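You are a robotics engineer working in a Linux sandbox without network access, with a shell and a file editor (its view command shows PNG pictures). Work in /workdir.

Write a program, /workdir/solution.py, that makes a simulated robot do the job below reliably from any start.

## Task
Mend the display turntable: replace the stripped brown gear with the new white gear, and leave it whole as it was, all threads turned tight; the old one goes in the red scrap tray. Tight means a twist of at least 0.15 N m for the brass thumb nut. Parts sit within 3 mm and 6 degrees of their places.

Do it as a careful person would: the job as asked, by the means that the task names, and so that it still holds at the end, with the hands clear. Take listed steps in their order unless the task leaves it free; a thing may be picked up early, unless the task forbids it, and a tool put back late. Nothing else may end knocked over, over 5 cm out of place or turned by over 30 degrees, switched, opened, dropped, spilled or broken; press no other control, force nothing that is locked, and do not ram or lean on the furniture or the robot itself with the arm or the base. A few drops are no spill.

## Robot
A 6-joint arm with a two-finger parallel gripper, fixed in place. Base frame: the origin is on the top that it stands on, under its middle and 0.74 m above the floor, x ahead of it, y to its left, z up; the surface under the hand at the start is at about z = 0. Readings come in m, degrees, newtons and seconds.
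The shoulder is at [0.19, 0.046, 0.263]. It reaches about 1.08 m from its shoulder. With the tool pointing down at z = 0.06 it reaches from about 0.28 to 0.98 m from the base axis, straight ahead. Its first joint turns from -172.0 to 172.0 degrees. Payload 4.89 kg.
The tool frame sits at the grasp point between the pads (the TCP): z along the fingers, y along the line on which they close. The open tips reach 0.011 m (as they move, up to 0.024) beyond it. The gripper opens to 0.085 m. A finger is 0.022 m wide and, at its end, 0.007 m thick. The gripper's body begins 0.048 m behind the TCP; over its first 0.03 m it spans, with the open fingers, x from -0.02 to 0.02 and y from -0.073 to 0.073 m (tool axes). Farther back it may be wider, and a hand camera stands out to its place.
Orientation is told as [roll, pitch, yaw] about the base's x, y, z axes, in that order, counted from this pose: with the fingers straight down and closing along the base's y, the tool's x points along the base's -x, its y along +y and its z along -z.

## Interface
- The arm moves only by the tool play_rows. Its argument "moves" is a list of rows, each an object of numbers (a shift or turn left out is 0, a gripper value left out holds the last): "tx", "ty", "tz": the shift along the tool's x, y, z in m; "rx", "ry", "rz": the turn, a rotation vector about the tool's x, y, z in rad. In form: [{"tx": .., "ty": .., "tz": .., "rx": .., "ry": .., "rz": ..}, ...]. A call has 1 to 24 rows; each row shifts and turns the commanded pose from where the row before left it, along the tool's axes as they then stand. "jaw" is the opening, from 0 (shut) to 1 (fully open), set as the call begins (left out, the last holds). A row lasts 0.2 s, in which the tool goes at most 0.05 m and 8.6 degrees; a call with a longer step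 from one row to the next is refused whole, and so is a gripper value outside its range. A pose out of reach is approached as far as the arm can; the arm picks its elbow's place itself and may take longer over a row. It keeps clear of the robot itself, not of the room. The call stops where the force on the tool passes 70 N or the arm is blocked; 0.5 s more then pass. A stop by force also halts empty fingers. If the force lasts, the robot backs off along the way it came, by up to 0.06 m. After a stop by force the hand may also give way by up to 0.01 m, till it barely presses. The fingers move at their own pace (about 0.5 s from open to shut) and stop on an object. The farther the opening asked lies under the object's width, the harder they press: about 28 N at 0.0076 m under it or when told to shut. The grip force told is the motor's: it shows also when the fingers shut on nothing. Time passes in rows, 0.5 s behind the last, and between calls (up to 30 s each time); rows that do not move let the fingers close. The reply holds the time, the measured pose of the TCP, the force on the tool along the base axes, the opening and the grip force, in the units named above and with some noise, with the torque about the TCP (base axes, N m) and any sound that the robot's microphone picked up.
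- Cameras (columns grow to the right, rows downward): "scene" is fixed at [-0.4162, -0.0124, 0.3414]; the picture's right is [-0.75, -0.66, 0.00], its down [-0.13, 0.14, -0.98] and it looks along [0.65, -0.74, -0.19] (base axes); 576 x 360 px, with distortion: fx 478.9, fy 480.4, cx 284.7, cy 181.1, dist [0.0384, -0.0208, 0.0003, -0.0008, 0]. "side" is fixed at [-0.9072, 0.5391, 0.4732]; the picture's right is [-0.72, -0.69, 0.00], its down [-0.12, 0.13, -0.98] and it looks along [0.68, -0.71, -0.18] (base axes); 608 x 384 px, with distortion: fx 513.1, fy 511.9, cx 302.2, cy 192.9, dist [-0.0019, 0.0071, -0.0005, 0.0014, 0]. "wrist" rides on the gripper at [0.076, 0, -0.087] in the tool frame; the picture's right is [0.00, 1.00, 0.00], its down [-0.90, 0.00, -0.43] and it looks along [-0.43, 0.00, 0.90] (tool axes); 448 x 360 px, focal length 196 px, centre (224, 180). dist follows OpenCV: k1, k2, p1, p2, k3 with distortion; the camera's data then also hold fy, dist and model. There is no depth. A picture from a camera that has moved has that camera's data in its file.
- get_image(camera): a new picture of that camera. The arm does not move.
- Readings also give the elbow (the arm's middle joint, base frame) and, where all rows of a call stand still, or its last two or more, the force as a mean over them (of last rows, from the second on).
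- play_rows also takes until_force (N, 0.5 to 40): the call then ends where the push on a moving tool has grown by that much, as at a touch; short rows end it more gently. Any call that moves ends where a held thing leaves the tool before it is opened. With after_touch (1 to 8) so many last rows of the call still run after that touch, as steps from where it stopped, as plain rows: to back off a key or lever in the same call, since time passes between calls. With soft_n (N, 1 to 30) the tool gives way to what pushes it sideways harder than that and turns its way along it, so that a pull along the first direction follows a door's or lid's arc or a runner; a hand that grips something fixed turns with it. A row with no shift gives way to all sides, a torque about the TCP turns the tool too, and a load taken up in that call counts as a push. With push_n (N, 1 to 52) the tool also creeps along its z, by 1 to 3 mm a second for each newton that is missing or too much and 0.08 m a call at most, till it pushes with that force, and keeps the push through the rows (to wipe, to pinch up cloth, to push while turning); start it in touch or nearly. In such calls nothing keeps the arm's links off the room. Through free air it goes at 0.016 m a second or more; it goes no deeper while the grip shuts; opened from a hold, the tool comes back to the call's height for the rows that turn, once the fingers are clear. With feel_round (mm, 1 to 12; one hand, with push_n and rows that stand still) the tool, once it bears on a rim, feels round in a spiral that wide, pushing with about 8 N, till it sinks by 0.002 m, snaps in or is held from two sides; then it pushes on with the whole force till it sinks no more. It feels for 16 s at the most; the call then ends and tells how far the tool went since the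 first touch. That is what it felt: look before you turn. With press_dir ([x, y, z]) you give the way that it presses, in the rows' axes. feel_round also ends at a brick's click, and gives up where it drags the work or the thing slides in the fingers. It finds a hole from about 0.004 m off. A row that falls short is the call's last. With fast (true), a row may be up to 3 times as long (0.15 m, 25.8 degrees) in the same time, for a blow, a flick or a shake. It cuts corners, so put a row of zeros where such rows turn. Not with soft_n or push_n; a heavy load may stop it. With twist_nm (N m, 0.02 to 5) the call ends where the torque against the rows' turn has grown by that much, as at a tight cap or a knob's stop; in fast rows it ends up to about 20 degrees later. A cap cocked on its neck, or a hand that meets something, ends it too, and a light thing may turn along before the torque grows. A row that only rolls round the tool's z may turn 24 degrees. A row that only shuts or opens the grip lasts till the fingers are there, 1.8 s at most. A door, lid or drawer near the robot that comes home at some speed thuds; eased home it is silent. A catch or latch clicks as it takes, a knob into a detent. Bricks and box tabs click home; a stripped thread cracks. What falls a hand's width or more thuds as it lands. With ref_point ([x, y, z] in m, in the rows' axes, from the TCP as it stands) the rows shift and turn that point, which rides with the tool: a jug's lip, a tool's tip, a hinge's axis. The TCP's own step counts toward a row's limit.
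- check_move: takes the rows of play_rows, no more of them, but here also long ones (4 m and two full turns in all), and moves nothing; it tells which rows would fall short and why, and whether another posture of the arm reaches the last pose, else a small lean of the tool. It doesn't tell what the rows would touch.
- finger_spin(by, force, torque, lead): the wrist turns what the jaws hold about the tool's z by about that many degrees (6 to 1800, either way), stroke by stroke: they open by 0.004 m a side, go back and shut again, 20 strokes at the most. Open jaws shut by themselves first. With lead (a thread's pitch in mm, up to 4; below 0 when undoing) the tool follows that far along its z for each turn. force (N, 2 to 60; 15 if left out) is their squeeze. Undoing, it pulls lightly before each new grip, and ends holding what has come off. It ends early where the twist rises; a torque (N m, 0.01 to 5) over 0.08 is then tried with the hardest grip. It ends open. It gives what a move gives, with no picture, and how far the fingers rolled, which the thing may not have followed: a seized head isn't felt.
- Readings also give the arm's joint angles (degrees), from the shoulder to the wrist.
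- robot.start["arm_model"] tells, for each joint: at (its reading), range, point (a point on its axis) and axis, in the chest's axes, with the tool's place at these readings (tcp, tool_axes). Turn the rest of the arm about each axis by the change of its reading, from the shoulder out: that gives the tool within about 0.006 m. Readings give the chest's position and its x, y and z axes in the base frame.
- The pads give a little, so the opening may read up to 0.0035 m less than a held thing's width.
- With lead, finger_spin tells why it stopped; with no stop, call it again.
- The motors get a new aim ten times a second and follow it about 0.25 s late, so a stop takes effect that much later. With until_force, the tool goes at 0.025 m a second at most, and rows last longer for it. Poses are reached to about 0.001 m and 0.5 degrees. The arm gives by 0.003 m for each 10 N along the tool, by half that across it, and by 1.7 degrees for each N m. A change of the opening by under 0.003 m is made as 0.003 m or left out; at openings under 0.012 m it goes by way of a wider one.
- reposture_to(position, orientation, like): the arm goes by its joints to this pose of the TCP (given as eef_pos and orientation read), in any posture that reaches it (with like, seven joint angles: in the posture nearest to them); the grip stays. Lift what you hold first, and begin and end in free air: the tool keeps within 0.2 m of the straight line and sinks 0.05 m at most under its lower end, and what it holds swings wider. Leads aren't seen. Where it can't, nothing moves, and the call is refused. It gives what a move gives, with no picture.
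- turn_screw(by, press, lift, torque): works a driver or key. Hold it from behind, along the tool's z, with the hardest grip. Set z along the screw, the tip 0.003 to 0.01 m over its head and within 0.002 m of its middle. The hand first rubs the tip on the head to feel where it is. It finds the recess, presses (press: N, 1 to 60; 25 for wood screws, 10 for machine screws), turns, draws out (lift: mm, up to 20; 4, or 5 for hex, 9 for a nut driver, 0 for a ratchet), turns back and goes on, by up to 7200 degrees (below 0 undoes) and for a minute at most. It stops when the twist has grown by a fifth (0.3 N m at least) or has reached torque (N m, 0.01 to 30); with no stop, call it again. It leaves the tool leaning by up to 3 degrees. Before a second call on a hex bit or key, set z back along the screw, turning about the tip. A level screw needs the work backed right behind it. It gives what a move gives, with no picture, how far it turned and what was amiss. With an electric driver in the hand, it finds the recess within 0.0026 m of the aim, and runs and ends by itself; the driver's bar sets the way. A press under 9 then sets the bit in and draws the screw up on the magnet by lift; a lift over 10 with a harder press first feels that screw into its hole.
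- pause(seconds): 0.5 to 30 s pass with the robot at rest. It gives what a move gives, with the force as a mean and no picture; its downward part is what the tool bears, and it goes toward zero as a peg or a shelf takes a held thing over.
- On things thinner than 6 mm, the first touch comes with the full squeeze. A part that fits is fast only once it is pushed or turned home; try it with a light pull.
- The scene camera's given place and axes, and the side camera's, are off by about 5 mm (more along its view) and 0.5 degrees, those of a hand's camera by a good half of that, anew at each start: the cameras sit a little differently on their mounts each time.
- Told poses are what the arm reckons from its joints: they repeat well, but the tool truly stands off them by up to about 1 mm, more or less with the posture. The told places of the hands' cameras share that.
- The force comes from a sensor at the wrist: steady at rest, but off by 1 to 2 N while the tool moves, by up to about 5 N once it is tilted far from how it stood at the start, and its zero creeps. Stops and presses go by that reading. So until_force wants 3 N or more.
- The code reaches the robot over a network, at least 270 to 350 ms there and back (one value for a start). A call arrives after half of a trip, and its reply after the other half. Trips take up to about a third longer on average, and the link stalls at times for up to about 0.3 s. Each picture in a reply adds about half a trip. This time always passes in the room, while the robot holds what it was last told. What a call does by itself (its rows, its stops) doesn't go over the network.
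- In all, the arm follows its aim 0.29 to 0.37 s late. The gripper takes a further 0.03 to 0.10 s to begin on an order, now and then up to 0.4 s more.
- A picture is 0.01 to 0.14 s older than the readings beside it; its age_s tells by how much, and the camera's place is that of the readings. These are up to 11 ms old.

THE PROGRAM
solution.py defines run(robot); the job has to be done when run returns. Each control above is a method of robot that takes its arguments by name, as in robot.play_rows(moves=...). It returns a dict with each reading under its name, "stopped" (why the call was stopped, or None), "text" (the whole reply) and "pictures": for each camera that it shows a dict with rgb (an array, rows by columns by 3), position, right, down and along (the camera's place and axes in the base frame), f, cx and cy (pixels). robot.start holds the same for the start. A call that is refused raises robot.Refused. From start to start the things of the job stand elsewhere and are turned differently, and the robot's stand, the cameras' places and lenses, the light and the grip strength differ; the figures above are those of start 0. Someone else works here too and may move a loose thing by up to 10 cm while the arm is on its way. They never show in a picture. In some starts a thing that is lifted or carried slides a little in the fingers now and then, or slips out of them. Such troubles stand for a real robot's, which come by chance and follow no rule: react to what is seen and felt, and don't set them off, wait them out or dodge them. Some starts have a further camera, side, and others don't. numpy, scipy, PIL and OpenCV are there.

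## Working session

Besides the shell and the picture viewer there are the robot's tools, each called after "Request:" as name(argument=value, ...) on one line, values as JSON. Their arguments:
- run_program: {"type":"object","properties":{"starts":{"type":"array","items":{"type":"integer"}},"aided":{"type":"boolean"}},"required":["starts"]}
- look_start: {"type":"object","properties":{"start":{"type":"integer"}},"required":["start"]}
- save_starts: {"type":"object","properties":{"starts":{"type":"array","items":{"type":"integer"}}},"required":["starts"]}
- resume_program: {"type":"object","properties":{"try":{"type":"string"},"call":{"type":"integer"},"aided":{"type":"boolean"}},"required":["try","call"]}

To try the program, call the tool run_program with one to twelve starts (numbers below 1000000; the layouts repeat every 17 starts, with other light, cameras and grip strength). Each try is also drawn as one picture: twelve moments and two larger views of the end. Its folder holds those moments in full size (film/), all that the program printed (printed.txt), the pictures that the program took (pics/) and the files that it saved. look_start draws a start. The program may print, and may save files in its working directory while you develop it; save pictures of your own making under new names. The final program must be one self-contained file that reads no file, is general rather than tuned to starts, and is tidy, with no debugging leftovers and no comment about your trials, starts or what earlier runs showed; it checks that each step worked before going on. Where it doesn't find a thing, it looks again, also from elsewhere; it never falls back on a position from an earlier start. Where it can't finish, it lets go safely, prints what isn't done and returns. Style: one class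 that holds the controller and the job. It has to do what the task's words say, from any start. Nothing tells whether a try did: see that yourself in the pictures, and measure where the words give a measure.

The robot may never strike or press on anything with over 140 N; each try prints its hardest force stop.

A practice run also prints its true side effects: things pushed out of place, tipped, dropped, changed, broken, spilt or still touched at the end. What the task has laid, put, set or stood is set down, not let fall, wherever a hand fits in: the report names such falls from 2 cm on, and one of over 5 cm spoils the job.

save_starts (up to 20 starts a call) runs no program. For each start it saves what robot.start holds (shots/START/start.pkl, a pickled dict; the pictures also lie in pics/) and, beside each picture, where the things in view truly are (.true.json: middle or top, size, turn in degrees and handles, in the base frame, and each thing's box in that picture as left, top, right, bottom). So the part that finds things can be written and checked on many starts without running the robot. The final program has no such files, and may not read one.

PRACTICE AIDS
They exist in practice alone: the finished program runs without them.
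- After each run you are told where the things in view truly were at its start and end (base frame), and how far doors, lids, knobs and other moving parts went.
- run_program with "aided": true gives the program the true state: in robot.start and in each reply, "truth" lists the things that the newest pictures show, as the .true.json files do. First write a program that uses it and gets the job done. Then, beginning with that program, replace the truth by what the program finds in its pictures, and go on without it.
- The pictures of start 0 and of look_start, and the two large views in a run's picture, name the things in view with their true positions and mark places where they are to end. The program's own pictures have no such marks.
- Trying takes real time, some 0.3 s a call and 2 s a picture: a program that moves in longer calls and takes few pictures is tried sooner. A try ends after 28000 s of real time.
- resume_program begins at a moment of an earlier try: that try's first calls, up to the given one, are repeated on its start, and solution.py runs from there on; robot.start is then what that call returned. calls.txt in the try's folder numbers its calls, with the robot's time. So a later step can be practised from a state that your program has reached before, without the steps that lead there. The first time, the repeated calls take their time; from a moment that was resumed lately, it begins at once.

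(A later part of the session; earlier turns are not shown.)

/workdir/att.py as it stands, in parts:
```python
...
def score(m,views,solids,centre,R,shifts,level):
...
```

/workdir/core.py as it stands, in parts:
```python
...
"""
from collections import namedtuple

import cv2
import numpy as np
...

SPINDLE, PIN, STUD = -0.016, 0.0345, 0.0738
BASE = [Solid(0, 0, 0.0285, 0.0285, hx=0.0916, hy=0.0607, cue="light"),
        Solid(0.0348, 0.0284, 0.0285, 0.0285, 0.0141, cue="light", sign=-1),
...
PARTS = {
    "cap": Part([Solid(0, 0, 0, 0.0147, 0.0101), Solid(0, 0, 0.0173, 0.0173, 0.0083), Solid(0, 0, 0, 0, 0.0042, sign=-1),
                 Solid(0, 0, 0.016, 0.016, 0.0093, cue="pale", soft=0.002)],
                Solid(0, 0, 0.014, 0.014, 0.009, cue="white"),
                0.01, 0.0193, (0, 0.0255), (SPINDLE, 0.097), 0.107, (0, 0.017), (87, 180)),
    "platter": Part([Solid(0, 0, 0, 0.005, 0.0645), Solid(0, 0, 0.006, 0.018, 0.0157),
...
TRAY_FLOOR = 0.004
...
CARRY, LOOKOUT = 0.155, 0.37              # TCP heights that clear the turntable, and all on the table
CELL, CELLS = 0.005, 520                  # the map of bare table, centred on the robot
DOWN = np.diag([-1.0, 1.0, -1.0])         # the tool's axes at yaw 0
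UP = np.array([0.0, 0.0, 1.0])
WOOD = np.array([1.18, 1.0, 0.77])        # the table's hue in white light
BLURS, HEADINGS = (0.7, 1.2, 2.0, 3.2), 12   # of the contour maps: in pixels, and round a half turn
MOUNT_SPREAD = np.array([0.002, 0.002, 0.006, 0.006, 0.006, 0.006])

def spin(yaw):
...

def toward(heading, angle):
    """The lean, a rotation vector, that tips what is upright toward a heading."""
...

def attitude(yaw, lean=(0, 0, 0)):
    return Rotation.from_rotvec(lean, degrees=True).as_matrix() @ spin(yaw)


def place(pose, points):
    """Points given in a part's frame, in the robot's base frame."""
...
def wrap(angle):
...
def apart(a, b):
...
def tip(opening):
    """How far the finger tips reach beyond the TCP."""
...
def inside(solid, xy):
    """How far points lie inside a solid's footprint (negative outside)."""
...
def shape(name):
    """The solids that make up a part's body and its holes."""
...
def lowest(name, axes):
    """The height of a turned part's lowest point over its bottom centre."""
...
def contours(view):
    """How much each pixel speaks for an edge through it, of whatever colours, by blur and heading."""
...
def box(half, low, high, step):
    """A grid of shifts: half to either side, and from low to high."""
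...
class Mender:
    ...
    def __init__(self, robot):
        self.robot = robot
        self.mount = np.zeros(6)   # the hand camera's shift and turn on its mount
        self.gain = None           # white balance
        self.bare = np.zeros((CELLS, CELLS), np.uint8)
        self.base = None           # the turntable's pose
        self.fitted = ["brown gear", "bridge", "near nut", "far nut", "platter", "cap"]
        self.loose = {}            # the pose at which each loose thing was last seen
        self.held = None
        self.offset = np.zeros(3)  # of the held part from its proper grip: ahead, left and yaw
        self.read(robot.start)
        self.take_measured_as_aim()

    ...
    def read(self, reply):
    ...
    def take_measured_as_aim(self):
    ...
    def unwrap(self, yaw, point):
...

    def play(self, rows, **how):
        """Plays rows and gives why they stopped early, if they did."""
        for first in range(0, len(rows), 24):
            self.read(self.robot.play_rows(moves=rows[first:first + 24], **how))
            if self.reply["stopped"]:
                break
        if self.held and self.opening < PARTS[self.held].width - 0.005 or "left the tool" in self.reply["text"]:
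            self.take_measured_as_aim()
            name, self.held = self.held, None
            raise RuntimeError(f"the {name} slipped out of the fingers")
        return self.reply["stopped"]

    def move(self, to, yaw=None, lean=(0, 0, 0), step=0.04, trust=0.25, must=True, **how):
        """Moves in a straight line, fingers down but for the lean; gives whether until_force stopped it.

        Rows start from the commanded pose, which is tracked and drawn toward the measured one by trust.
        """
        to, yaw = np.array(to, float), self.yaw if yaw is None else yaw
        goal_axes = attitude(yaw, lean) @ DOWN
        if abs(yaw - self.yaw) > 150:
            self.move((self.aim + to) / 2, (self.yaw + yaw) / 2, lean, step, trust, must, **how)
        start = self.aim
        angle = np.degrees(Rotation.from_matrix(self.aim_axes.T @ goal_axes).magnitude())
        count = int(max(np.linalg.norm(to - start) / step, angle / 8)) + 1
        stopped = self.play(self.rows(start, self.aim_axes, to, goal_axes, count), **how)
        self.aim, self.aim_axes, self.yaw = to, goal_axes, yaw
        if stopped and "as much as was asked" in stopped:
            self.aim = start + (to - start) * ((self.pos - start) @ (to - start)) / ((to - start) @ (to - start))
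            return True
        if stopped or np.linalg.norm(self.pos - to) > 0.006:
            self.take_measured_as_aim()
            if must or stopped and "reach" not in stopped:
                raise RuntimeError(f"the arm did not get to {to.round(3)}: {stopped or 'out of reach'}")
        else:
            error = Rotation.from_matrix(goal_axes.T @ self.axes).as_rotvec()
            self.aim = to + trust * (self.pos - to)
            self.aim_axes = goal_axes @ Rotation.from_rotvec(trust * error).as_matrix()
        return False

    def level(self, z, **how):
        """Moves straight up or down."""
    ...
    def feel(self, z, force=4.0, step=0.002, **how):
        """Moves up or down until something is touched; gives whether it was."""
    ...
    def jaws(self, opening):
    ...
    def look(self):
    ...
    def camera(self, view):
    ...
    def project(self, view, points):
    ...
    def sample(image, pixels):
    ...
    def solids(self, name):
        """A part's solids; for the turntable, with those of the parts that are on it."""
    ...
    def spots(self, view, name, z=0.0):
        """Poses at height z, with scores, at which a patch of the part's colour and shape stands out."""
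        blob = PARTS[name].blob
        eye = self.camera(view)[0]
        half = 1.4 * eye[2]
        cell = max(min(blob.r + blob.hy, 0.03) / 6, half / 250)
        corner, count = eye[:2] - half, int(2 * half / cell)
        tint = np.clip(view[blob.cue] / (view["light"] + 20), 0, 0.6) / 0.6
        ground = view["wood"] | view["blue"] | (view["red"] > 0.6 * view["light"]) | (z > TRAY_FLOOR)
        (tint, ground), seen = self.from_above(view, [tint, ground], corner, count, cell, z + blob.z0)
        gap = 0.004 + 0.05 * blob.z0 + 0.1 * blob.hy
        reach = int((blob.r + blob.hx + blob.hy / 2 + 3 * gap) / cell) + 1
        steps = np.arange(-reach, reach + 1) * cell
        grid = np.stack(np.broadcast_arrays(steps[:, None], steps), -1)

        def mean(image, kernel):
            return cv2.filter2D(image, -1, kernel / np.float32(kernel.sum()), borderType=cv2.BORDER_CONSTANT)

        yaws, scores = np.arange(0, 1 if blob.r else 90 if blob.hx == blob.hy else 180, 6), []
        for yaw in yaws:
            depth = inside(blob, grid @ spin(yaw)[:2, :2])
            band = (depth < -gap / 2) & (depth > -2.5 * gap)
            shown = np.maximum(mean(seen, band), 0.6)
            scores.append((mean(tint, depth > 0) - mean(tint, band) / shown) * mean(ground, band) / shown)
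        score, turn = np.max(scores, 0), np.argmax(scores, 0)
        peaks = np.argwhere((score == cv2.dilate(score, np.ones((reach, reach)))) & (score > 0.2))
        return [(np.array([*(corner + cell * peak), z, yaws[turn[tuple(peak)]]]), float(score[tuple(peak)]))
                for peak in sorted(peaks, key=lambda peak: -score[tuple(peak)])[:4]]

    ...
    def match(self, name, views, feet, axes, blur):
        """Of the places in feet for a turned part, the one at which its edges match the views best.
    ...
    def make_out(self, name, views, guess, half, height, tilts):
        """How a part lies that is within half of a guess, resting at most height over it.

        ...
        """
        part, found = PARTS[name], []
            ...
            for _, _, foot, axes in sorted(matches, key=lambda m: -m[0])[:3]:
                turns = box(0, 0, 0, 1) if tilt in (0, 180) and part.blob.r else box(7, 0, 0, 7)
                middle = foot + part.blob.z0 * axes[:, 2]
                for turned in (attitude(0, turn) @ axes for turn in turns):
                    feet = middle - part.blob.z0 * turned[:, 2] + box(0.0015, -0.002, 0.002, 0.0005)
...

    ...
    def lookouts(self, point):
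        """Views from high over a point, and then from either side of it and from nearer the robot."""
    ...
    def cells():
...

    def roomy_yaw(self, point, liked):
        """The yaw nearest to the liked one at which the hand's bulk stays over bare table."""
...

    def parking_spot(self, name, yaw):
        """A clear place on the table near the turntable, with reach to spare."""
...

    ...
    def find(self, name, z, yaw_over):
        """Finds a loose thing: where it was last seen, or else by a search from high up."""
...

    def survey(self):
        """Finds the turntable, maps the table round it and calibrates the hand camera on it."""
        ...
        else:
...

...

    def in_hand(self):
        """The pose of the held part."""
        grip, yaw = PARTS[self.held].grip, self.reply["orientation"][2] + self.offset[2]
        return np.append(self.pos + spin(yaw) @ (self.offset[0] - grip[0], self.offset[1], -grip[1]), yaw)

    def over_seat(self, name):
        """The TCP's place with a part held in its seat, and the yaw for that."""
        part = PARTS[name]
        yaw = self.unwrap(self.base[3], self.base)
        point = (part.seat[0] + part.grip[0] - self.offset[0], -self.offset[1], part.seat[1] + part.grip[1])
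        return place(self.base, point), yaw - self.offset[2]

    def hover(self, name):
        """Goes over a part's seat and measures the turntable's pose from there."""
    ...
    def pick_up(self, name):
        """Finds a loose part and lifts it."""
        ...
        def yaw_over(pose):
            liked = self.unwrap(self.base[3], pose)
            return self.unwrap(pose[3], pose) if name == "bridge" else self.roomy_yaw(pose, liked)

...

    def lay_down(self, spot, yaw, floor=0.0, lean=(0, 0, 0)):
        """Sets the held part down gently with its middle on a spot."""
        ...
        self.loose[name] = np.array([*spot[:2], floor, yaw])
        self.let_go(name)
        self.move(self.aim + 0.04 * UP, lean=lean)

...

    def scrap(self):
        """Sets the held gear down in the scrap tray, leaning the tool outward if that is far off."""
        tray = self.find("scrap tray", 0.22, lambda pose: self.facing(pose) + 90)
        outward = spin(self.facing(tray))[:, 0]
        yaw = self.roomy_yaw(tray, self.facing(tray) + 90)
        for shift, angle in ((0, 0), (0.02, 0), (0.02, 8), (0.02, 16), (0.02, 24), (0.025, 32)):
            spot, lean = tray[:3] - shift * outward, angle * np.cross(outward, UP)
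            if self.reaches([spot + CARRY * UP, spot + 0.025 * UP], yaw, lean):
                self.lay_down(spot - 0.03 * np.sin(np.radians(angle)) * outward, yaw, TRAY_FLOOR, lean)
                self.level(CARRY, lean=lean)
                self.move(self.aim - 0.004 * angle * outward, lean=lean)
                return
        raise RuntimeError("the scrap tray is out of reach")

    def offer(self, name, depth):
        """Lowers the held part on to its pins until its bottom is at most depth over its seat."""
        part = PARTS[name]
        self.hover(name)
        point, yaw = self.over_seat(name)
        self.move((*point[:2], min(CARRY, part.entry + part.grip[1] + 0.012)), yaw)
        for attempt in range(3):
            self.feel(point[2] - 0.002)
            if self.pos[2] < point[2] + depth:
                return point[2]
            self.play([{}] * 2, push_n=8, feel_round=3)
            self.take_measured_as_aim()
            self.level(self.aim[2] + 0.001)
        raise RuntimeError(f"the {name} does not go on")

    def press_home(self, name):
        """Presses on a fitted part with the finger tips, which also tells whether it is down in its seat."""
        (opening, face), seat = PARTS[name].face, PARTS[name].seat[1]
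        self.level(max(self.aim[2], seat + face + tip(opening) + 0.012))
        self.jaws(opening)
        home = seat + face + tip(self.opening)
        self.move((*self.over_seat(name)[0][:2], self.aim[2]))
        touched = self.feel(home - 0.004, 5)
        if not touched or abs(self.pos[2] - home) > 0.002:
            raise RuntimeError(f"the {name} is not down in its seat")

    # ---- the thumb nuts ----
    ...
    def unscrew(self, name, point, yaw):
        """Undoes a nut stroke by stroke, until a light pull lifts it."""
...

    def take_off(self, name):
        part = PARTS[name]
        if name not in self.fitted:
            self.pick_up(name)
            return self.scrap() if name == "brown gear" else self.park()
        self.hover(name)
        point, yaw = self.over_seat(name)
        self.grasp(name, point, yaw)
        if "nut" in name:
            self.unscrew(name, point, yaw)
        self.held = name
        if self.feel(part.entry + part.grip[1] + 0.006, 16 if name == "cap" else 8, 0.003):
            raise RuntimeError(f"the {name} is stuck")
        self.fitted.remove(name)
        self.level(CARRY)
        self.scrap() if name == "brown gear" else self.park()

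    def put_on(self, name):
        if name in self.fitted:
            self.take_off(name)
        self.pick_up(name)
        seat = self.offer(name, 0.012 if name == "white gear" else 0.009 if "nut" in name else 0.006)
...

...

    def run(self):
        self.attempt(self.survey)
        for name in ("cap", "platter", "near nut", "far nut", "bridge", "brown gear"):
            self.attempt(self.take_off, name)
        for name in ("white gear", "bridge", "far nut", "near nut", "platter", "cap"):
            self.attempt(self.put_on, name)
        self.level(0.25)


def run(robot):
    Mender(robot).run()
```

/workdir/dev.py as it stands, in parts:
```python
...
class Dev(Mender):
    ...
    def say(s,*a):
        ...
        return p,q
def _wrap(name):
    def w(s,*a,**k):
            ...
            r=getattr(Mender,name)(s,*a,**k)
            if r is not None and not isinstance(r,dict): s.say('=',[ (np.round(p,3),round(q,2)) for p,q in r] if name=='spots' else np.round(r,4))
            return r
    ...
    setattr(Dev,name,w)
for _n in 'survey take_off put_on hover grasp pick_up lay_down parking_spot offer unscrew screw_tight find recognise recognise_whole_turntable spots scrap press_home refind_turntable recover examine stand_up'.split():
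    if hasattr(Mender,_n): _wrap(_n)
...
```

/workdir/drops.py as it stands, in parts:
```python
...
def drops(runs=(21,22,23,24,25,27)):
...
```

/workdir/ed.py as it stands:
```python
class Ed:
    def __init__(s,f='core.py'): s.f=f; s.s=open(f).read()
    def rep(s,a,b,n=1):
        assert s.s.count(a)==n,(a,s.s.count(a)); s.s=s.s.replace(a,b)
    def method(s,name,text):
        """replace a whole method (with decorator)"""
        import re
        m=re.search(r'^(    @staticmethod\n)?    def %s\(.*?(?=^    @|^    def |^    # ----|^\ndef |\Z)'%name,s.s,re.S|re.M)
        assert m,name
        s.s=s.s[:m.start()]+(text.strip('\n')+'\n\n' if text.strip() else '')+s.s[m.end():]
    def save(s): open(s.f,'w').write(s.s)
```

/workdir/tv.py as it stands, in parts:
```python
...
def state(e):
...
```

```bash
cd /workdir; python3 - <<'E'
from ed import Ed
e=Ed()
# ---- lean as state, offset removed ----
e.rep('''        self.offset = np.zeros(3)  # of the held part from its proper grip: ahead, left and yaw\n''','''        self.lean = UPRIGHT        # of the tool, as last asked for\n''')
e.rep('UP = np.array([0.0, 0.0, 1.0])\n','UP, UPRIGHT = np.array([0.0, 0.0, 1.0]), np.zeros(3)\nBACK, SLANT = 35, 55                      # how far the tool may lean at the table: camera down, and camera up\n')
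e.rep('def attitude(yaw, lean=(0, 0, 0)):','def attitude(yaw, lean):')
e.method('play','''
    def play(self, rows, **how):
        """Plays rows and gives why they stopped early, if they did."""
        for first in range(0, len(rows), 24):
            self.read(self.robot.play_rows(moves=rows[first:first + 24], **how))
            if self.reply["stopped"]:
                break
        if self.held and (self.opening < PARTS[self.held].width - 0.005 or "left the tool" in self.reply["text"]):
            name = self.held
            if name not in self.fitted:
                self.loose[name] = self.in_hand()
            self.held = None
            self.take_measured_as_aim()
            raise RuntimeError(f"the {name} slipped out of the fingers")
        return self.reply["stopped"]
''')
e.rep('''def move(self, to, yaw=None, lean=(0, 0, 0), step=0.04, trust=0.25, must=True, **how):
        """Moves in a straight line, fingers down but for the lean; gives whether until_force stopped it.''',
'''def move(self, to, yaw=None, lean=None, step=0.04, trust=0.25, must=True, **how):
        """Moves in a straight line, keeping yaw and lean unless given; gives whether until_force stopped it.''')
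e.rep('''        goal_axes = attitude(yaw, lean) @ DOWN
        if abs(yaw - self.yaw) > 150:
            self.move((self.aim + to) / 2, (self.yaw + yaw) / 2, lean, step, trust, must, **how)
        start = self.aim
''','''        lean = self.lean if lean is None else lean
        if abs(yaw - self.yaw) > 120:
            self.move((self.aim + to) / 2, (self.yaw + yaw) / 2, UPRIGHT, step, trust, must, **how)
        start, goal_axes, self.lean = self.aim, attitude(yaw, lean) @ DOWN, lean
''')
e.method('travel','''
    def travel(self, to, yaw, z=CARRY, lean=UPRIGHT, **how):
        """Goes over a point at height z, rising clear of the turntable first."""
        clear = max(CARRY, min(z, self.aim[2]))
        if self.aim[2] < clear - 0.01:
            self.level(clear, **how)
        self.move((*to[:2], max(z, CARRY)), yaw, lean, **how)
        if z < CARRY:
            self.move((*to[:2], z), **how)
''')
e.method('reaches','''
    def reaches(self, points, yaw, lean=UPRIGHT):
        poses = [(self.aim, self.aim_axes), ((self.aim + points[0]) / 2, spin((self.yaw + yaw) / 2) @ DOWN)]
        poses += [(np.array(point), attitude(yaw, lean) @ DOWN) for point in points]
        rows = [self.rows(*start, *to, 1)[0] for start, to in zip(poses, poses[1:])]
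        return "short by" not in self.robot.check_move(moves=rows)["text"]
''')
e.rep('''tint = np.clip(view[blob.cue] / (view["light"] + 20), 0, 0.6) / 0.6''',
'''on_grey = z > TRAY_FLOOR and blob.cue == "white"
        tint = np.clip(view[blob.cue] / (250 if on_grey else view["light"] + 20), 0, 0.6) / 0.6''')
e.rep('key=lambda peak: -score[tuple(peak)])[:4]]','key=lambda peak: -score[tuple(peak)])[:6]]')
e.rep('''                turns = box(0, 0, 0, 1) if tilt in (0, 180) and part.blob.r else box(7, 0, 0, 7)
                middle = foot + part.blob.z0 * axes[:, 2]
                for turned in (attitude(0, turn) @ axes for turn in turns):''',
'''                middle, hinge = foot + part.blob.z0 * axes[:, 2], np.cross(UP, axes[:, 2])
                turns = [(0, 0)] if tilt in (0, 180) else [(swing, nod) for swing in (-7, 0, 7) for nod in (-5, 0, 5)]
                for turned in (spin(swing) @ attitude(0, nod * hinge) @ axes for swing, nod in turns):''')
e.method('roomy_yaw','''
    def crowding(self, name, points, yaw, lean=UPRIGHT, width=None):
        """How much the hand, open for a part with its TCP at each of the points, comes too near to other things."""
        fingers = [(x, y * ((width or PARTS[name].width) / 2 + 0.01), 0.022) for x in (-0.008, 0.008) for y in (-1, 1)]
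        hand = np.asarray(points)[..., None, :] + np.vstack([fingers, BULK]) @ (attitude(yaw, lean) @ DOWN).T
        crowding = np.maximum(0.025 - self.room(hand, past_turntable=True), 0) * (hand[..., 2] < 0.26)
        for other, pose in {**self.loose, "turntable": self.base}.items():
            local = (hand - pose[:3]) @ spin(pose[3])
            for solid in self.solids(other) if other != name else []:
                depth = np.minimum(inside(solid, local[..., :2]) + 0.008, solid.z1 - local[..., 2])
                crowding = np.maximum(crowding, 20 * np.minimum(depth, 0.008))
        return crowding.sum(-1)

    def yaws(self, point, liked):
        """The yaws that the wrist allows over a point, the nearest to the liked one first."""
        return [yaw for yaw in sorted(liked + np.arange(-345, 346, 15), key=lambda yaw: abs(yaw - liked))
                if abs(yaw - self.facing(point)) < 150]

    def roomy_yaw(self, name, point, liked):
        """The yaw at which the hand has the most room at a point."""
        return min(self.yaws(point, liked), key=lambda yaw: round(self.crowding(name, point, yaw) / 0.01))
''')
e.rep('''MOUNT_SPREAD =''','''BULK = np.array([(0, 0.07, -0.045), (0, -0.07, -0.045), (0.07, 0, -0.07), (0.1, 0, -0.07), (-0.04, 0, -0.08),
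                 *[(x, y, z) for x in (-0.04, 0.04) for y in (-0.05, 0.05) for z in (-0.17, -0.27)]])  # hand and wrist
MOUNT_SPREAD =''')
e.method('parking_spot','''
    def parking_spot(self, name, slant):
        """A clear place on the table near the turntable, with reach to spare, and the yaw for it."""
        part = PARTS[name]
        grid = self.cells()[::3, ::3].reshape(-1, 2)
        grid = grid[apart(grid, self.base) < 0.45]
        way = np.linspace(self.base[:2], grid, 6)[2:]
        yaws = self.facing(self.base) + np.array([0, 45, -45, 90, -90]) if slant else [self.unwrap(self.base[3], self.base)]
        costs = []
        for yaw in yaws:
            spine = grid + np.outer(part.spine, spin(yaw)[:2, 0])[:, None]
            lack = (np.maximum(0.1 - self.room(grid), 0) + np.maximum(part.size + 0.04 - self.room(spine).min(0), 0)
                    + np.maximum(0.085 - self.room(way, past_turntable=True).min(0), 0))
            for other, pose in self.loose.items():
                if other != name:
                    gaps = [apart(spine, place(pose, (x, 0, 0))).min(0) for x in PARTS[other].spine]
                    lack += np.maximum(part.size + PARTS[other].size + 0.04 - np.min(gaps, 0), 0)
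            for angle in (slant, -BACK) if slant else ():
                lack += self.crowding(name, np.c_[grid, np.full(len(grid), 0.022)], yaw, toward(yaw, angle))
            costs.append(apart(grid, self.base) + 10 * lack)
        costs = np.array(costs)
        for _ in range(60):
            which, cell = np.unravel_index(costs.argmin(), costs.shape)
            spot, yaw = grid[cell], yaws[which]
            round_it = [(*(spot + (0.03 if slant else 0.07) * spin(angle)[:2, 0]), 0.02) for angle in range(0, 360, 90)]
            if all(self.reaches([(*spot, CARRY), *round_it], yaw, toward(yaw, angle))
                   for angle in ((slant, -BACK) if slant else (0,))):
                return spot, yaw
            costs[which, apart(grid, spot) < 0.035] = np.inf
        raise RuntimeError(f"no room to lay the {name} down")
''')
e.rep('''    def survey(self):''','''    def views_round(self, name, point):
        """Three views of a place from different sides."""
        z = CARRY if PARTS[name].size > 0.02 or point[2] > 0.05 else 0.07 if self.room(point) > 0.09 else 0.135
        yaw, views = self.facing(point), []
        self.jaws(0.085)
        self.travel(point, yaw + 90, z, must=False)
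        for turn, ahead in ((90, 0.01), (0, 0.06), (-90, 0.01)):
            self.move(place((*point[:2], z, yaw + turn), (ahead, 0, 0)), yaw + turn, must=False)
            views.append(self.look())
        return views

    def leads(self, name):
        """Places where a fallen part may lie, each with how far round and above it to seek, and in which tilts."""
        part, last = PARTS[name], self.loose[name]
        if apart(last, self.seat(name)) < 0.05:
            yield self.seat(name), 0.002, part.entry - part.seat[1] + 0.002, ()
        self.jaws(0)
        self.travel(last, self.facing(last), 0.2, must=False)
        for view in chain([self.look()], self.lookouts(self.base)):
            for z in (0, 0.03, 0.07):
                for spot, _ in self.spots(view, name, z):
                    in_tray = apart(spot, last) < 0.08 or apart(spot, self.loose.get("scrap tray", last)) < 0.07
                    if z and self.off_turntable(spot) < 0:
                        yield spot, 0.012, 0.036, part.tilts
                    elif not z and self.off_turntable(spot) > 0 and (in_tray or self.room(spot) > 0):
                        yield spot, 0.008, 0.006, part.tilts
            self.jaws(0)

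    def trace(self, name):
        """Searches for a fallen part, on its pin, on the table and on the turntable; gives its bottom centre and axes."""
        known = [pose for other, pose in self.loose.items() if other not in (name, "scrap tray")]
        known += [self.seat(other) for other in self.fitted if "nut" in other] + [place(self.base, PINION)]
        for guess, *scope in self.leads(name):
            if not scope[-1] or apart(known, guess).min() > 0.012:
                evidence, foot, axes = self.make_out(name, self.views_round(name, guess), guess, *scope)
                if evidence > 0.11 and apart(known, foot).min() > 0.008:
                    return foot, axes
                known += [guess] if scope[-1] else []
        raise RuntimeError(f"the {name} was not found")

    def survey(self):''')
e.rep('from collections import namedtuple\n','from collections import namedtuple\nfrom itertools import chain\n')
e.rep('SPINDLE, PIN, STUD = -0.016, 0.0345, 0.0738\n','SPINDLE, PIN, STUD, PINION = -0.016, 0.0345, 0.0738, (0.0348, 0.0284, 0.0285)\n')
e.method('room','''
    def off_turntable(self, points):
        """How far points lie outside the turntable's footprint."""
        return -inside(PARTS["turntable"].blob, (points[..., :2] - self.base[:2]) @ spin(self.base[3])[:2, :2])

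    def room(self, points, past_turntable=False):
        """The distance from points to the nearest thing on the table or to its edge."""
        bare = cv2.morphologyEx(self.bare | (self.off_turntable(self.cells()) < 0.04), cv2.MORPH_CLOSE, np.ones((3, 3)))
        index = np.clip(np.round(points[..., :2] / CELL + CELLS / 2).astype(int), 0, CELLS - 1)
        room = CELL * cv2.distanceTransform(bare, cv2.DIST_L2, 5)[index[..., 0], index[..., 1]]
        return room if past_turntable else np.minimum(room, self.off_turntable(points))
''')
e.method('in_hand','''
    def in_hand(self):
        """The pose of the held part."""
        grip, yaw = PARTS[self.held].grip, self.reply["orientation"][2]
        return np.append(self.pos - spin(yaw) @ (grip[0], 0, grip[1]), yaw)

    def seat(self, name):
        """The pose of a part in its seat."""
        x, z = PARTS[name].seat
        return np.append(place(self.base, (x, 0, z)), self.unwrap(self.base[3], self.base))
''')
e.method('over_seat','''
    def over_seat(self, name):
        """The TCP's place with a part held in its seat, and the yaw for that."""
        seat, (x, z) = self.seat(name), PARTS[name].grip
        return place(seat, (x, 0, z)), seat[3]
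''')
e.method('grasp','''
    def grasp(self, name, point, yaw, lean=UPRIGHT, width=None):
        """Goes down round a part and shuts the fingers on it."""
        width = width or PARTS[name].width
        self.move((*point[:2], self.aim[2]), yaw, lean, jaw=(width + 0.012) / 0.085)
        blocked = self.move(point + 0.02 * UP, step=0.005, until_force=8)
        if blocked or self.feel(point[2], 5, 0.004):
            if self.pos[2] > point[2] + 0.007:
                raise RuntimeError(f"the fingers met something over the {name}")
            self.level(self.aim[2] + 0.0015)
        self.jaws(0)
        if abs(self.opening - width) > 0.0035:
            raise RuntimeError(f"the fingers missed the {name}")
''')
e.method('let_go','''
    def let_go(self):
        self.held = None
        self.jaws(self.opening + 0.012)
''')
e.rep('self.roomy_yaw(pose, liked)','self.roomy_yaw(name, place(pose, (0, 0, part.grip[1])), liked)')
e.method('lay_down','''
    def lay_down(self, spot, yaw, floor=0.0, lean=UPRIGHT):
        """Sets the held part down gently with its middle on a spot."""
        name, grip = self.held, PARTS[self.held].grip
        point = place((*spot[:2], floor, yaw), (grip[0], 0, grip[1]))
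        self.travel(point, yaw, point[2] + 0.035, lean)
        if not self.feel(floor + 0.012, step=0.003) or self.pos[2] > point[2] + 0.016:
            raise RuntimeError(f"no bare ground under the {name}")
        self.loose[name] = np.array([*spot[:2], floor, yaw])
        self.let_go()
        self.level(self.aim[2] + 0.04)
''')
e.method('park','''
    def park(self, slant=0):
        spot, yaw = self.parking_spot(self.held, slant)
        self.lay_down(spot, yaw, lean=toward(yaw, slant))
''')
e.method('scrap','''
    def scrap(self):
        """Sets the held gear down in the scrap tray, leaning the tool outward if that is far off."""
        def yaw_over(pose):
            return self.facing(pose) + 90

        tray = self.find("scrap tray", 0.22, yaw_over)
        heading, outward = self.facing(tray), spin(self.facing(tray))[:, 0]
        yaw = self.roomy_yaw(self.held, tray[:3] + 0.04 * UP, yaw_over(tray))
        for shift, angle in ((0, 0), (0.02, 0), (0.02, 8), (0.02, 16), (0.02, 24), (0.025, 32)):
            spot, lean = tray[:3] - shift * outward, toward(heading, -angle)
            if self.reaches([spot + CARRY * UP, spot + 0.025 * UP], yaw, lean):
                break
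        else:
            raise RuntimeError("the scrap tray is out of reach")
        self.lay_down(spot - 0.03 * np.sin(np.radians(angle)) * outward, yaw, TRAY_FLOOR, lean)
        self.level(CARRY)
        self.move(self.aim - 0.004 * angle * outward)
        if apart(self.find("scrap tray", 0.22, yaw_over), spot) > 0.042:
            raise RuntimeError("the brown gear is not in the scrap tray")

    def put_away(self, slant=0):
        return self.scrap() if self.held == "brown gear" else self.park(slant)

    def seize(self, name, foot, axes):
        """Grasps a fallen part as it lies; gives the slant of the tool that brings it nearest to upright."""
        part, liked = PARTS[name], self.seat(name)[3]
        tilt, heading = np.degrees([np.arccos(np.clip(axes[2, 2], -1, 1)), np.arctan2(axes[1, 2], axes[0, 2])])
        grips = []
        if tilt < 35:
            yaws = self.yaws(foot, liked) if part.blob.r else [self.unwrap(np.degrees(np.arctan2(*axes[1::-1, 0])), foot)]
            grips = [(0, foot + axes @ (part.grip[0], 0, part.grip[1]), yaw, toward(heading, tilt), None, 0) for yaw in yaws]
        if part.size < 0.025:
            belly = max(shape(name), key=lambda solid: solid.r)
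            z = (belly.z0 + belly.z1) / 2
            facing = self.facing(foot)
            yaws = [facing + np.clip(wrap(heading + 180 - facing), -168, 168)] if 15 < tilt < 165 else self.yaws(foot, liked)
            for yaw, back in ((yaw, back) for yaw in yaws for back in (BACK, 15, 0)):
                slant = min(SLANT, tilt - back)
                # The pads take the part so that their corners clear the table before and after the turn.
                rises = [z * np.cos(np.radians(t)) - lowest(name, attitude(0, toward(0, t))) for t in (tilt, tilt - back - slant)]
                cos, sin = np.cos(np.radians([-back, slant])), np.sin(np.radians([-back, slant]))
                deep, aside = np.linalg.lstsq(np.c_[cos, sin], rises - 0.011 * np.abs(sin) + (-0.0015, 0.001), rcond=0.1)[0]
                lean = toward(yaw, -back)
                point = foot + z * axes[:, 2] + attitude(yaw, lean) @ DOWN @ (-aside, 0, deep - tip(2 * belly.r))
                grips.append((0.05 + (tilt - back - slant) / 1000, point, yaw, lean, 2 * belly.r + belly.soft / 2, slant))
        grips.sort(key=lambda grip: round((grip[0] + self.crowding(name, *grip[1:5])) / 0.01))
        for _, point, yaw, lean, width, slant in grips:
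            if self.reaches([(*point[:2], CARRY), point], yaw, lean):
                self.travel(point, yaw, lean=lean)
                self.grasp(name, point, yaw, lean, width)
                self.held = name
                if self.feel(point[2] + 0.03, 10, 0.005):
                    raise RuntimeError(f"the {name} is caught")
                return slant
        raise RuntimeError(f"the {name} lies out of reach")

    def retrieve(self, name):
        """Finds a part that is astray and stands it upright on the open table, unless it is back on its pin."""
        for _ in range(6):
            foot, axes = self.trace(name)
            pose = np.append(foot, np.degrees(np.arctan2(axes[1, 0], axes[0, 0])))
            self.loose[name], upright = pose, axes[2, 2] > 0.99
            if upright and apart(foot, self.seat(name)) < 0.004:
                del self.loose[name]
                return self.fitted.append(name)
            if upright and name != "brown gear" and foot[2] < 0.003 and self.room(foot) > PARTS[name].size + 0.02:
                pose[2] = 0
                if self.reaches([foot + 0.025 * UP], self.facing(foot)):
                    return
            self.put_away(self.seize(name, foot, axes))
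            if name == "brown gear":
                return
        raise RuntimeError(f"the {name} does not stay upright")
''')
e.method('take_off','''
    def take_off(self, name):
        if name not in self.fitted:
            return
        part = PARTS[name]
        self.hover(name)
        point, yaw = self.over_seat(name)
        self.grasp(name, point, yaw)
        if "nut" in name:
            self.unscrew(name, point, yaw)
        self.held = name
        clear = part.entry + part.grip[1] + 0.006
        if all(self.feel(clear, force, 0.003) for force in ((15, 20, 28) if name == "cap" else (8,))):
            raise RuntimeError(f"the {name} is stuck")
        if self.reply["wrist_force"][2] < -8:
            self.level(point[2], step=0.002)
            raise RuntimeError(f"the turntable came up with the {name}")
        self.fitted.remove(name)
        self.level(CARRY)
        self.put_away()
''')
e.rep('''        if name in self.fitted:
            self.take_off(name)
        self.pick_up(name)''','''        self.take_off(name)
        self.pick_up(name)''')
e.rep('''        self.let_go(name)
        self.press_home(name)''','''        self.let_go()
        self.press_home(name)''')
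e.method('recover','''
    def clear_hand(self):
        """Lets go of what is fast, lays down what is loose, and rises."""
        self.take_measured_as_aim()
        if not self.held or self.held in self.fitted:
            self.let_go()
        if self.aim[2] < CARRY - 0.01 and self.feel(CARRY, 12, 0.005, lean=UPRIGHT, must=False):
            self.let_go()
            self.feel(CARRY, 20, 0.005, must=False)
        if self.held:
            self.put_away()
''')
e.method('attempt','''
    def attempt(self, step, *names):
        """Does a step. After a mishap it sets things straight and tries again; gives whether it got done."""
        for tries in range(5):
            try:
                if tries:
                    self.clear_hand()
                    for name in filter(self.loose.__contains__, names):
                        self.retrieve(name)
                step(*names)
                return True
            except (RuntimeError, self.robot.Refused) as trouble:
                print(f"Trouble: {trouble}.")
        return False
''')
e.method('run','''
    def run(self):
        steps = [("find the turntable", self.survey)]
        steps += [(f"take the {name} off", self.take_off, name) for name in self.fitted[::-1]]
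        steps += [(f"put the {name} on", self.put_on, name) for name in ["white gear"] + self.fitted[1:]]
        while steps and self.attempt(*steps[0][1:]):
            steps.pop(0)
        self.attempt(self.withdraw)
        print("Not done: " + "; ".join(step[0] for step in steps) + "." if steps else "The turntable is mended.")

    def withdraw(self):
        self.clear_hand()
        self.level(0.25, must=False)
''')
e.rep('''self.fitted = ["brown gear", "bridge", "near nut", "far nut", "platter", "cap"]''','''self.fitted = ["brown gear", "bridge", "far nut", "near nut", "platter", "cap"]''')
e.save()
e=Ed('dev.py')
e.rep("recover examine stand_up","clear_hand trace seize retrieve")
e.rep("if r is not None and not isinstance(r,dict): s.say('=',[ (np.round(p,3),round(q,2)) for p,q in r] if name=='spots' else np.round(r,4))",
"if r is not None and not isinstance(r,dict): s.say('=',[ (np.round(p,3),round(q,2)) for p,q in r] if name=='spots' else str([np.round(x,3).tolist() for x in r]) if isinstance(r,tuple) else np.round(r,4))")
e.rep("def _wrap(name):","""    def make_out(s,name,views,guess,*a):
        q,f,R=super().make_out(name,views,guess,*a); tilt=np.degrees(np.arccos(R[2,2].clip(-1,1)))
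        ts=[(t['centre'],t['tilt']) for t in s.truth if name.split()[-1] in t['name'] and 'centre' in t and apart(t['centre'],f)<0.04]
        s.say('make_out',name,guess.round(3),a,'q %.2f'%q,f.round(4),'tilt %.0f'%tilt,'TRUE',ts)
        print('[%s q%.2f z%.0f tilt%.0f true%s]'%(name,q,f[2]*1000,tilt,[t[1] for t in ts]),end=' ')
        return q,f,R
def _wrap(name):""")
e.save()
E
grep -n "offset\b\|let_go(name\|lean=lean" core.py; cat > t12.py <<'E'
from drops import *
D=drops()
for k,d in enumerate(D):
    name=d['name']; e=d['search']; m,v=state(e); m.bare=cv2.imread(f"runs/017_start{d['run']}/bare.png",0)//255
    seat=m.seat(name)
    if apart(seat,d['c'])<0.003 and d['t']['tilt']==0: continue
    L=[]
    for z in (0,0.03,0.07):
        for s,q in m.spots(v,name,z):
            off=m.off_turntable(s)
            known=[p for o,p in m.loose.items() if o not in(name,'scrap tray')]+[m.seat(o) for o in m.fitted if 'nut' in o]+[place(m.base,PINION)]
            if min(apart(p,s) for p in known)<0.012: continue
            if (z and off<0) or (not z and off>0 and m.room(s)>0): L.append('%s%d:%.2f'%('*' if apart(s,d['c'])<(0.014 if z else 0.009) else '',z*100,q))
    u=m.project(v,d['c']); vis=m.sample(v['free'],u[None])[0]
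    if not L or L[0][0]!='*' or len(L)>2: print(k,name,'z%.3f'%d['c'][2],'tilt',d['t']['tilt'],'vis',vis.round(1),L)
E
python3 t12.py
```

```text
873:                self.travel(point, yaw, lean=lean)
1 cap z0.091 tilt 180 vis 1.0 ['3:0.50', '3:0.44', '3:0.42', '7:0.46', '7:0.45', '7:0.41']
2 cap z0.009 tilt 180 vis 1.0 ['*0:0.62', '0:0.22', '3:0.45', '3:0.43', '3:0.40', '7:0.41', '7:0.40', '7:0.39']
3 cap z0.010 tilt 87 vis 1.0 ['*0:0.52', '0:0.22', '3:0.43', '3:0.42', '3:0.39', '7:0.42', '7:0.41']
4 cap z0.010 tilt 87 vis 1.0 ['*0:0.58', '0:0.23', '3:0.41', '3:0.38', '3:0.37', '7:0.41', '7:0.40']
5 white gear z0.010 tilt 0 vis 1.0 ['*0:0.68', '3:0.43', '7:0.53', '7:0.53']
6 white gear z0.010 tilt 0 vis 1.0 ['3:0.43', '7:0.53', '7:0.53']
7 white gear z0.010 tilt 0 vis 0.0 ['3:0.42', '7:0.53', '7:0.53']
8 white gear z0.010 tilt 0 vis 0.0 ['3:0.41', '7:0.53', '7:0.51']
11 near nut z0.007 tilt 180 vis 1.0 ['*0:0.51', '3:0.39', '3:0.33', '3:0.27']
13 cap z0.009 tilt 180 vis 0.0 ['0:0.25', '3:0.57', '3:0.53', '7:0.56', '7:0.53', '7:0.46']
20 near nut z0.035 tilt 180 vis 1.0 ['0:0.32', '0:0.22', '3:0.34', '3:0.33', '7:0.44', '7:0.42', '7:0.37', '7:0.37']
21 white gear z0.010 tilt 0 vis 1.0 ['*0:0.92', '3:0.69', '3:0.54', '7:0.61', '7:0.51']
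22 white gear z0.013 tilt 132 vis 1.0 ['*0:0.72', '3:0.70', '3:0.54', '7:0.64', '7:0.51']
23 white gear z0.013 tilt 130 vis 1.0 ['*0:0.43', '3:0.70', '3:0.55', '7:0.65', '7:0.53']
24 white gear z0.010 tilt 0 vis 1.0 ['*0:0.85', '3:0.69', '3:0.55', '7:0.63', '7:0.52']
27 near nut z0.007 tilt 0 vis 1.0 ['*0:0.75', '0:0.41', '0:0.24', '3:0.49', '3:0.28', '7:0.42']
28 near nut z0.007 tilt 180 vis 1.0 ['*0:0.68', '0:0.42', '0:0.21', '0:0.20', '3:0.46', '3:0.28', '7:0.40']
29 near nut z0.007 tilt 180 vis 1.0 ['*0:0.58', '0:0.32', '0:0.31', '3:0.38', '3:0.27', '7:0.30', '7:0.28']
30 near nut z0.007 tilt 180 vis 1.0 ['*0:0.64', '0:0.33', '0:0.21', '3:0.34', '3:0.27', '7:0.31', '7:0.26', '7:0.26']
37 brown gear z0.044 tilt 147 vis 1.0 ['0:0.44', '3:0.43', '*7:0.58', '7:0.31']
40 cap z0.009 tilt 0 vis 1.0 ['*0:0.85', '0:0.24', '3:0.48', '3:0.45', '3:0.42', '3:0.39', '7:0.48']
41 cap z0.009 tilt 0 vis 0.0 ['3:0.48', '3:0.45', '3:0.41', '3:0.38', '3:0.37', '7:0.47']
42 cap z0.009 tilt 180 vis 1.0 ['*0:0.65', '3:0.48', '3:0.45', '3:0.42', '3:0.38', '7:0.47']
43 white gear z0.010 tilt 0 vis 1.0 ['*0:0.79', '0:0.25', '3:0.49', '3:0.36', '7:0.40']
44 white gear z0.010 tilt 0 vis 1.0 ['*0:0.76', '0:0.24', '3:0.50', '3:0.34', '7:0.44']
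47 near nut z0.007 tilt 0 vis 1.0 ['*0:0.79', '3:0.35', '3:0.29', '3:0.28', '7:0.31']
48 near nut z0.007 tilt 180 vis 1.0 ['*0:0.67', '3:0.34', '3:0.30', '3:0.28', '7:0.32']
51 bridge z0.012 tilt 135 vis 1.0 ['0:0.46', '7:0.38']
55 brown gear z0.010 tilt 0 vis 1.0 ['*0:0.58', '7:0.34', '7:0.34', '7:0.34', '7:0.34', '7:0.34']
57 cap z0.009 tilt 180 vis 1.0 ['*0:0.87', '0:0.29', '0:0.26', '3:0.56', '3:0.48', '7:0.58', '7:0.50', '7:0.47', '7:0.44']
58 cap z0.009 tilt 180 vis 1.0 ['*0:0.55', '3:0.49', '3:0.47', '7:0.47', '7:0.45', '7:0.45']
59 cap z0.010 tilt 87 vis 1.0 ['*0:0.76', '3:0.48', '3:0.47', '7:0.46', '7:0.46', '7:0.45']
60 cap z0.009 tilt 0 vis 1.0 ['*0:0.53', '3:0.49', '3:0.46', '7:0.46', '7:0.46', '7:0.45']
61 white gear z0.010 tilt 0 vis 1.0 ['*0:0.70', '3:0.44', '3:0.31', '7:0.38']
62 white gear z0.010 tilt 0 vis 1.0 ['*0:0.52', '3:0.45', '3:0.31', '3:0.26', '7:0.40']
63 white gear z0.013 tilt 132 vis 1.0 ['*0:0.68', '3:0.48', '3:0.31', '3:0.27', '7:0.43']
64 white gear z0.010 tilt 180 vis 1.0 ['*0:0.59', '0:0.28', '3:0.46', '3:0.31', '3:0.27', '7:0.41', '7:0.21']
66 cap z0.093 tilt 86 vis 1.0 ['0:0.31', '0:0.28', '0:0.26', '0:0.23', '3:0.66', '3:0.60', '3:0.56', '3:0.56', '3:0.48', '7:0.70', '7:0.58', '7:0.56']
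67 cap z0.010 tilt 87 vis 1.0 ['*0:0.50', '0:0.26', '0:0.26', '0:0.23', '3:0.53', '3:0.52', '7:0.49']
68 cap z0.009 tilt 180 vis 1.0 ['*0:0.66', '0:0.26', '0:0.24', '0:0.23', '3:0.53', '3:0.50']
69 white gear z0.010 tilt 0 vis 1.0 ['*0:0.83', '0:0.36', '0:0.22', '3:0.39', '3:0.38', '3:0.35', '7:0.51', '7:0.31']
70 white gear z0.010 tilt 0 vis 1.0 ['*0:0.64', '0:0.32', '3:0.39', '3:0.39', '3:0.35', '7:0.50', '7:0.30']
71 white gear z0.013 tilt 132 vis 1.0 ['*0:0.51', '3:0.40', '3:0.39', '3:0.36', '7:0.51', '7:0.31']
72 white gear z0.010 tilt 0 vis 1.0 ['*0:0.46', '3:0.41', '3:0.38', '3:0.35', '7:0.51', '7:0.32']
75 near nut z0.007 tilt 180 vis 1.0 ['*0:0.75', '0:0.32', '3:0.63', '3:0.27', '3:0.26']
76 near nut z0.007 tilt 0 vis 1.0 ['0:0.33', '0:0.29', '3:0.63', '3:0.27', '3:0.25']
```

```bash
cd /workdir; python3 - <<'E'
from ed import Ed
e=Ed()
e.method('make_out','''
    def lookalikes(self, name):
        """Where other things are that might be taken for a part."""
        return np.array([pose[:3] for other, pose in self.loose.items() if other not in (name, "scrap tray")]
                        + [self.seat(other)[:3] for other in self.fitted if "nut" in other] + [place(self.base, PINION)])

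    def make_out(self, name, views, guesses, half, height, tilts):
        """How a part lies that is within half of one of the guesses, resting at most height over it.

        Gives the evidence per length of edge, the part's bottom centre and its axes.
        """
        part, found, others = PARTS[name], [], self.lookalikes(name)
        views = [dict(view, contours=contours(view)) for view in views]
        for tilt in (0, *tilts):
            headings = range(0, 360, 20 if part.size < 0.025 else 45) if 0 < tilt < 180 else [0]
            matches = []
            for guess, heading, yaw in product(guesses, headings, [0] if part.blob.r else [0, 180]):
                axes = attitude(guess[3] + yaw, toward(heading, tilt))
                feet = guess[:3] - (*(part.blob.z0 * axes[:2, 2]), lowest(name, axes)) + box(half, -0.002, height, 0.002)
                feet = feet[apart(feet[:, None], others).min(1) > 0.01]
                if len(feet):
                    matches.append(self.match(name, views, feet, axes, 1))
            swings = (0, -7, 7) if 0 < tilt < 180 else [0] if part.blob.r else (0, -2, 2, -4, 4)
            for _, _, foot, axes in sorted(matches, key=lambda m: -m[0])[:3]:
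                for swing, nod in product(swings, (0, -5, 5) if 0 < tilt < 180 else [0]):
                    turned = spin(swing) @ attitude(0, nod * np.cross(UP, axes[:, 2])) @ axes
                    feet = foot + part.blob.z0 * (axes - turned)[:, 2] + box(0.0015, -0.002, 0.002, 0.0005)
                    found.append(self.match(name, views, feet, turned, 0))
        return max(found, key=lambda m: m[0])[1:] if found else (0, None, None)

    def rays(self, name, views):
        """Places over and beside the turntable that lie in line with a patch of the part's colour."""
        guesses = []
        for view, z in product(views, (0.03, 0.07)):
            eye = self.camera(view)[0]
            for spot, _ in self.spots(view, name, z)[:4]:
                for level in np.arange(0, 0.1, 0.012):
                    guess = np.array([*(eye + (spot[:3] - eye) * (eye[2] - level - 0.01) / (eye[2] - z - 0.01))[:2], level, spot[3]])
                    if self.off_turntable(guess) < PARTS[name].size * 1.5:
                        guesses.append(guess)
        return guesses
''')
e.rep('from itertools import chain\n','from itertools import chain, product\n')
e.save()
E
cat > att4.py <<'E'
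from drops import *
import time,sys
from multiprocessing import Pool
D=drops()
def one(k):
    d=D[k]; name=d['name']; ms=[state(d['es'][i]) for i in (0,3,4)]; m=ms[0][0]; views=[v for _,v in ms]; t0=time.time()
    P=PARTS[name]; out=''
    if name in m.fitted: m.fitted.remove(name)
    # image-space rank of the true blob
    for v in views:
        u=m.project(v,d['c'])
        for z in (0.03,0.07):
            r=[(np.linalg.norm(m.project(v,s[:3]+P.blob.z0*UP)-u)<8,q) for s,q in m.spots(v,name,z)]
            out+=' '+(''.join('%d:%.2f'%(i,q) for i,(ok,q) in enumerate(r) if ok) or '-')
    q0=m.make_out(name,views,[m.seat(name)],0.002,P.entry-P.seat[1]+0.002,())[0]
    G=m.rays(name,views)
    return '%d %s tilt %d%s | seat q %.2f | rays %d'%(k,name,d['t']['tilt'],out,q0,len(G))
with Pool() as p:
    for l in p.map(one,[k for k in range(len(D)) if m_ok(D[k])] if 0 else [1,20,37,66,33,51,11,28,29,30,48,75,54,55,22,24,41,42,57,60,67,70,72]): print(l)
E
time python3 att4.py
```

```text
1 cap tilt 180 - - - 4:0.43 - - | seat q -0.06 | rays 136
20 near nut tilt 180 - - 3:0.33 - - - | seat q -0.16 | rays 156
37 brown gear tilt 147 0:0.85 - - - 0:0.82 - | seat q -0.14 | rays 122
66 cap tilt 86 - - - - - - | seat q -0.09 | rays 126
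33 bridge tilt 170 0:0.80 0:0.50 0:0.88 0:0.55 0:0.87 0:0.61 | seat q -0.09 | rays 57
51 bridge tilt 135 0:0.74 - 0:0.72 - - - | seat q -0.07 | rays 54
11 near nut tilt 180 1:0.50 4:0.30 0:0.54 1:0.33 0:0.53 1:0.30 | seat q -0.12 | rays 98
28 near nut tilt 180 0:0.63 1:0.38 0:0.58 1:0.36 1:0.62 1:0.39 | seat q -0.08 | rays 155
29 near nut tilt 180 1:0.58 1:0.33 1:0.54 1:0.34 1:0.54 3:0.32 | seat q -0.07 | rays 198
30 near nut tilt 180 0:0.66 1:0.38 1:0.56 1:0.36 1:0.56 2:0.34 | seat q -0.07 | rays 189
48 near nut tilt 180 0:0.57 0:0.37 0:0.61 0:0.38 0:0.61 0:0.38 | seat q -0.16 | rays 78
75 near nut tilt 180 0:0.58 0:0.33 0:0.57 1:0.33 0:0.66 2:0.40 | seat q -0.15 | rays 15
54 brown gear tilt 0 0:0.54 0:0.32 0:0.52 - 0:0.61 - | seat q -0.08 | rays 39
55 brown gear tilt 0 0:0.44 0:0.28 0:0.65 0:0.47 0:0.63 0:0.40 | seat q -0.02 | rays 94
22 white gear tilt 132 2:0.46 2:0.293:0.29 3:0.27 - - - | seat q -0.03 | rays 152
24 white gear tilt 0 0:0.69 1:0.43 0:0.63 2:0.38 0:0.79 0:0.491:0.49 | seat q 0.02 | rays 76
41 cap tilt 0 0:0.60 3:0.37 0:0.79 3:0.57 0:0.77 0:0.54 | seat q -0.08 | rays 133
42 cap tilt 180 0:0.80 0:0.54 0:0.77 0:0.55 0:0.83 0:0.57 | seat q -0.12 | rays 96
57 cap tilt 180 0:0.79 1:0.60 0:0.81 2:0.57 0:0.63 4:0.45 | seat q -0.07 | rays 116
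60 cap tilt 0 0:0.74 - 0:0.54 - 0:0.78 2:0.48 | seat q -0.14 | rays 115
67 cap tilt 87 0:0.74 1:0.53 0:0.74 1:0.51 5:0.43 - | seat q -0.13 | rays 40
70 white gear tilt 0 0:0.54 - 0:0.57 - - - | seat q -0.09 | rays 63
72 white gear tilt 0 0:0.65 2:0.40 3:0.44 - 0:0.62 3:0.35 | seat q -0.07 | rays 198
real	0m26.217s
user	0m44.223s
sys	0m1.732s
```

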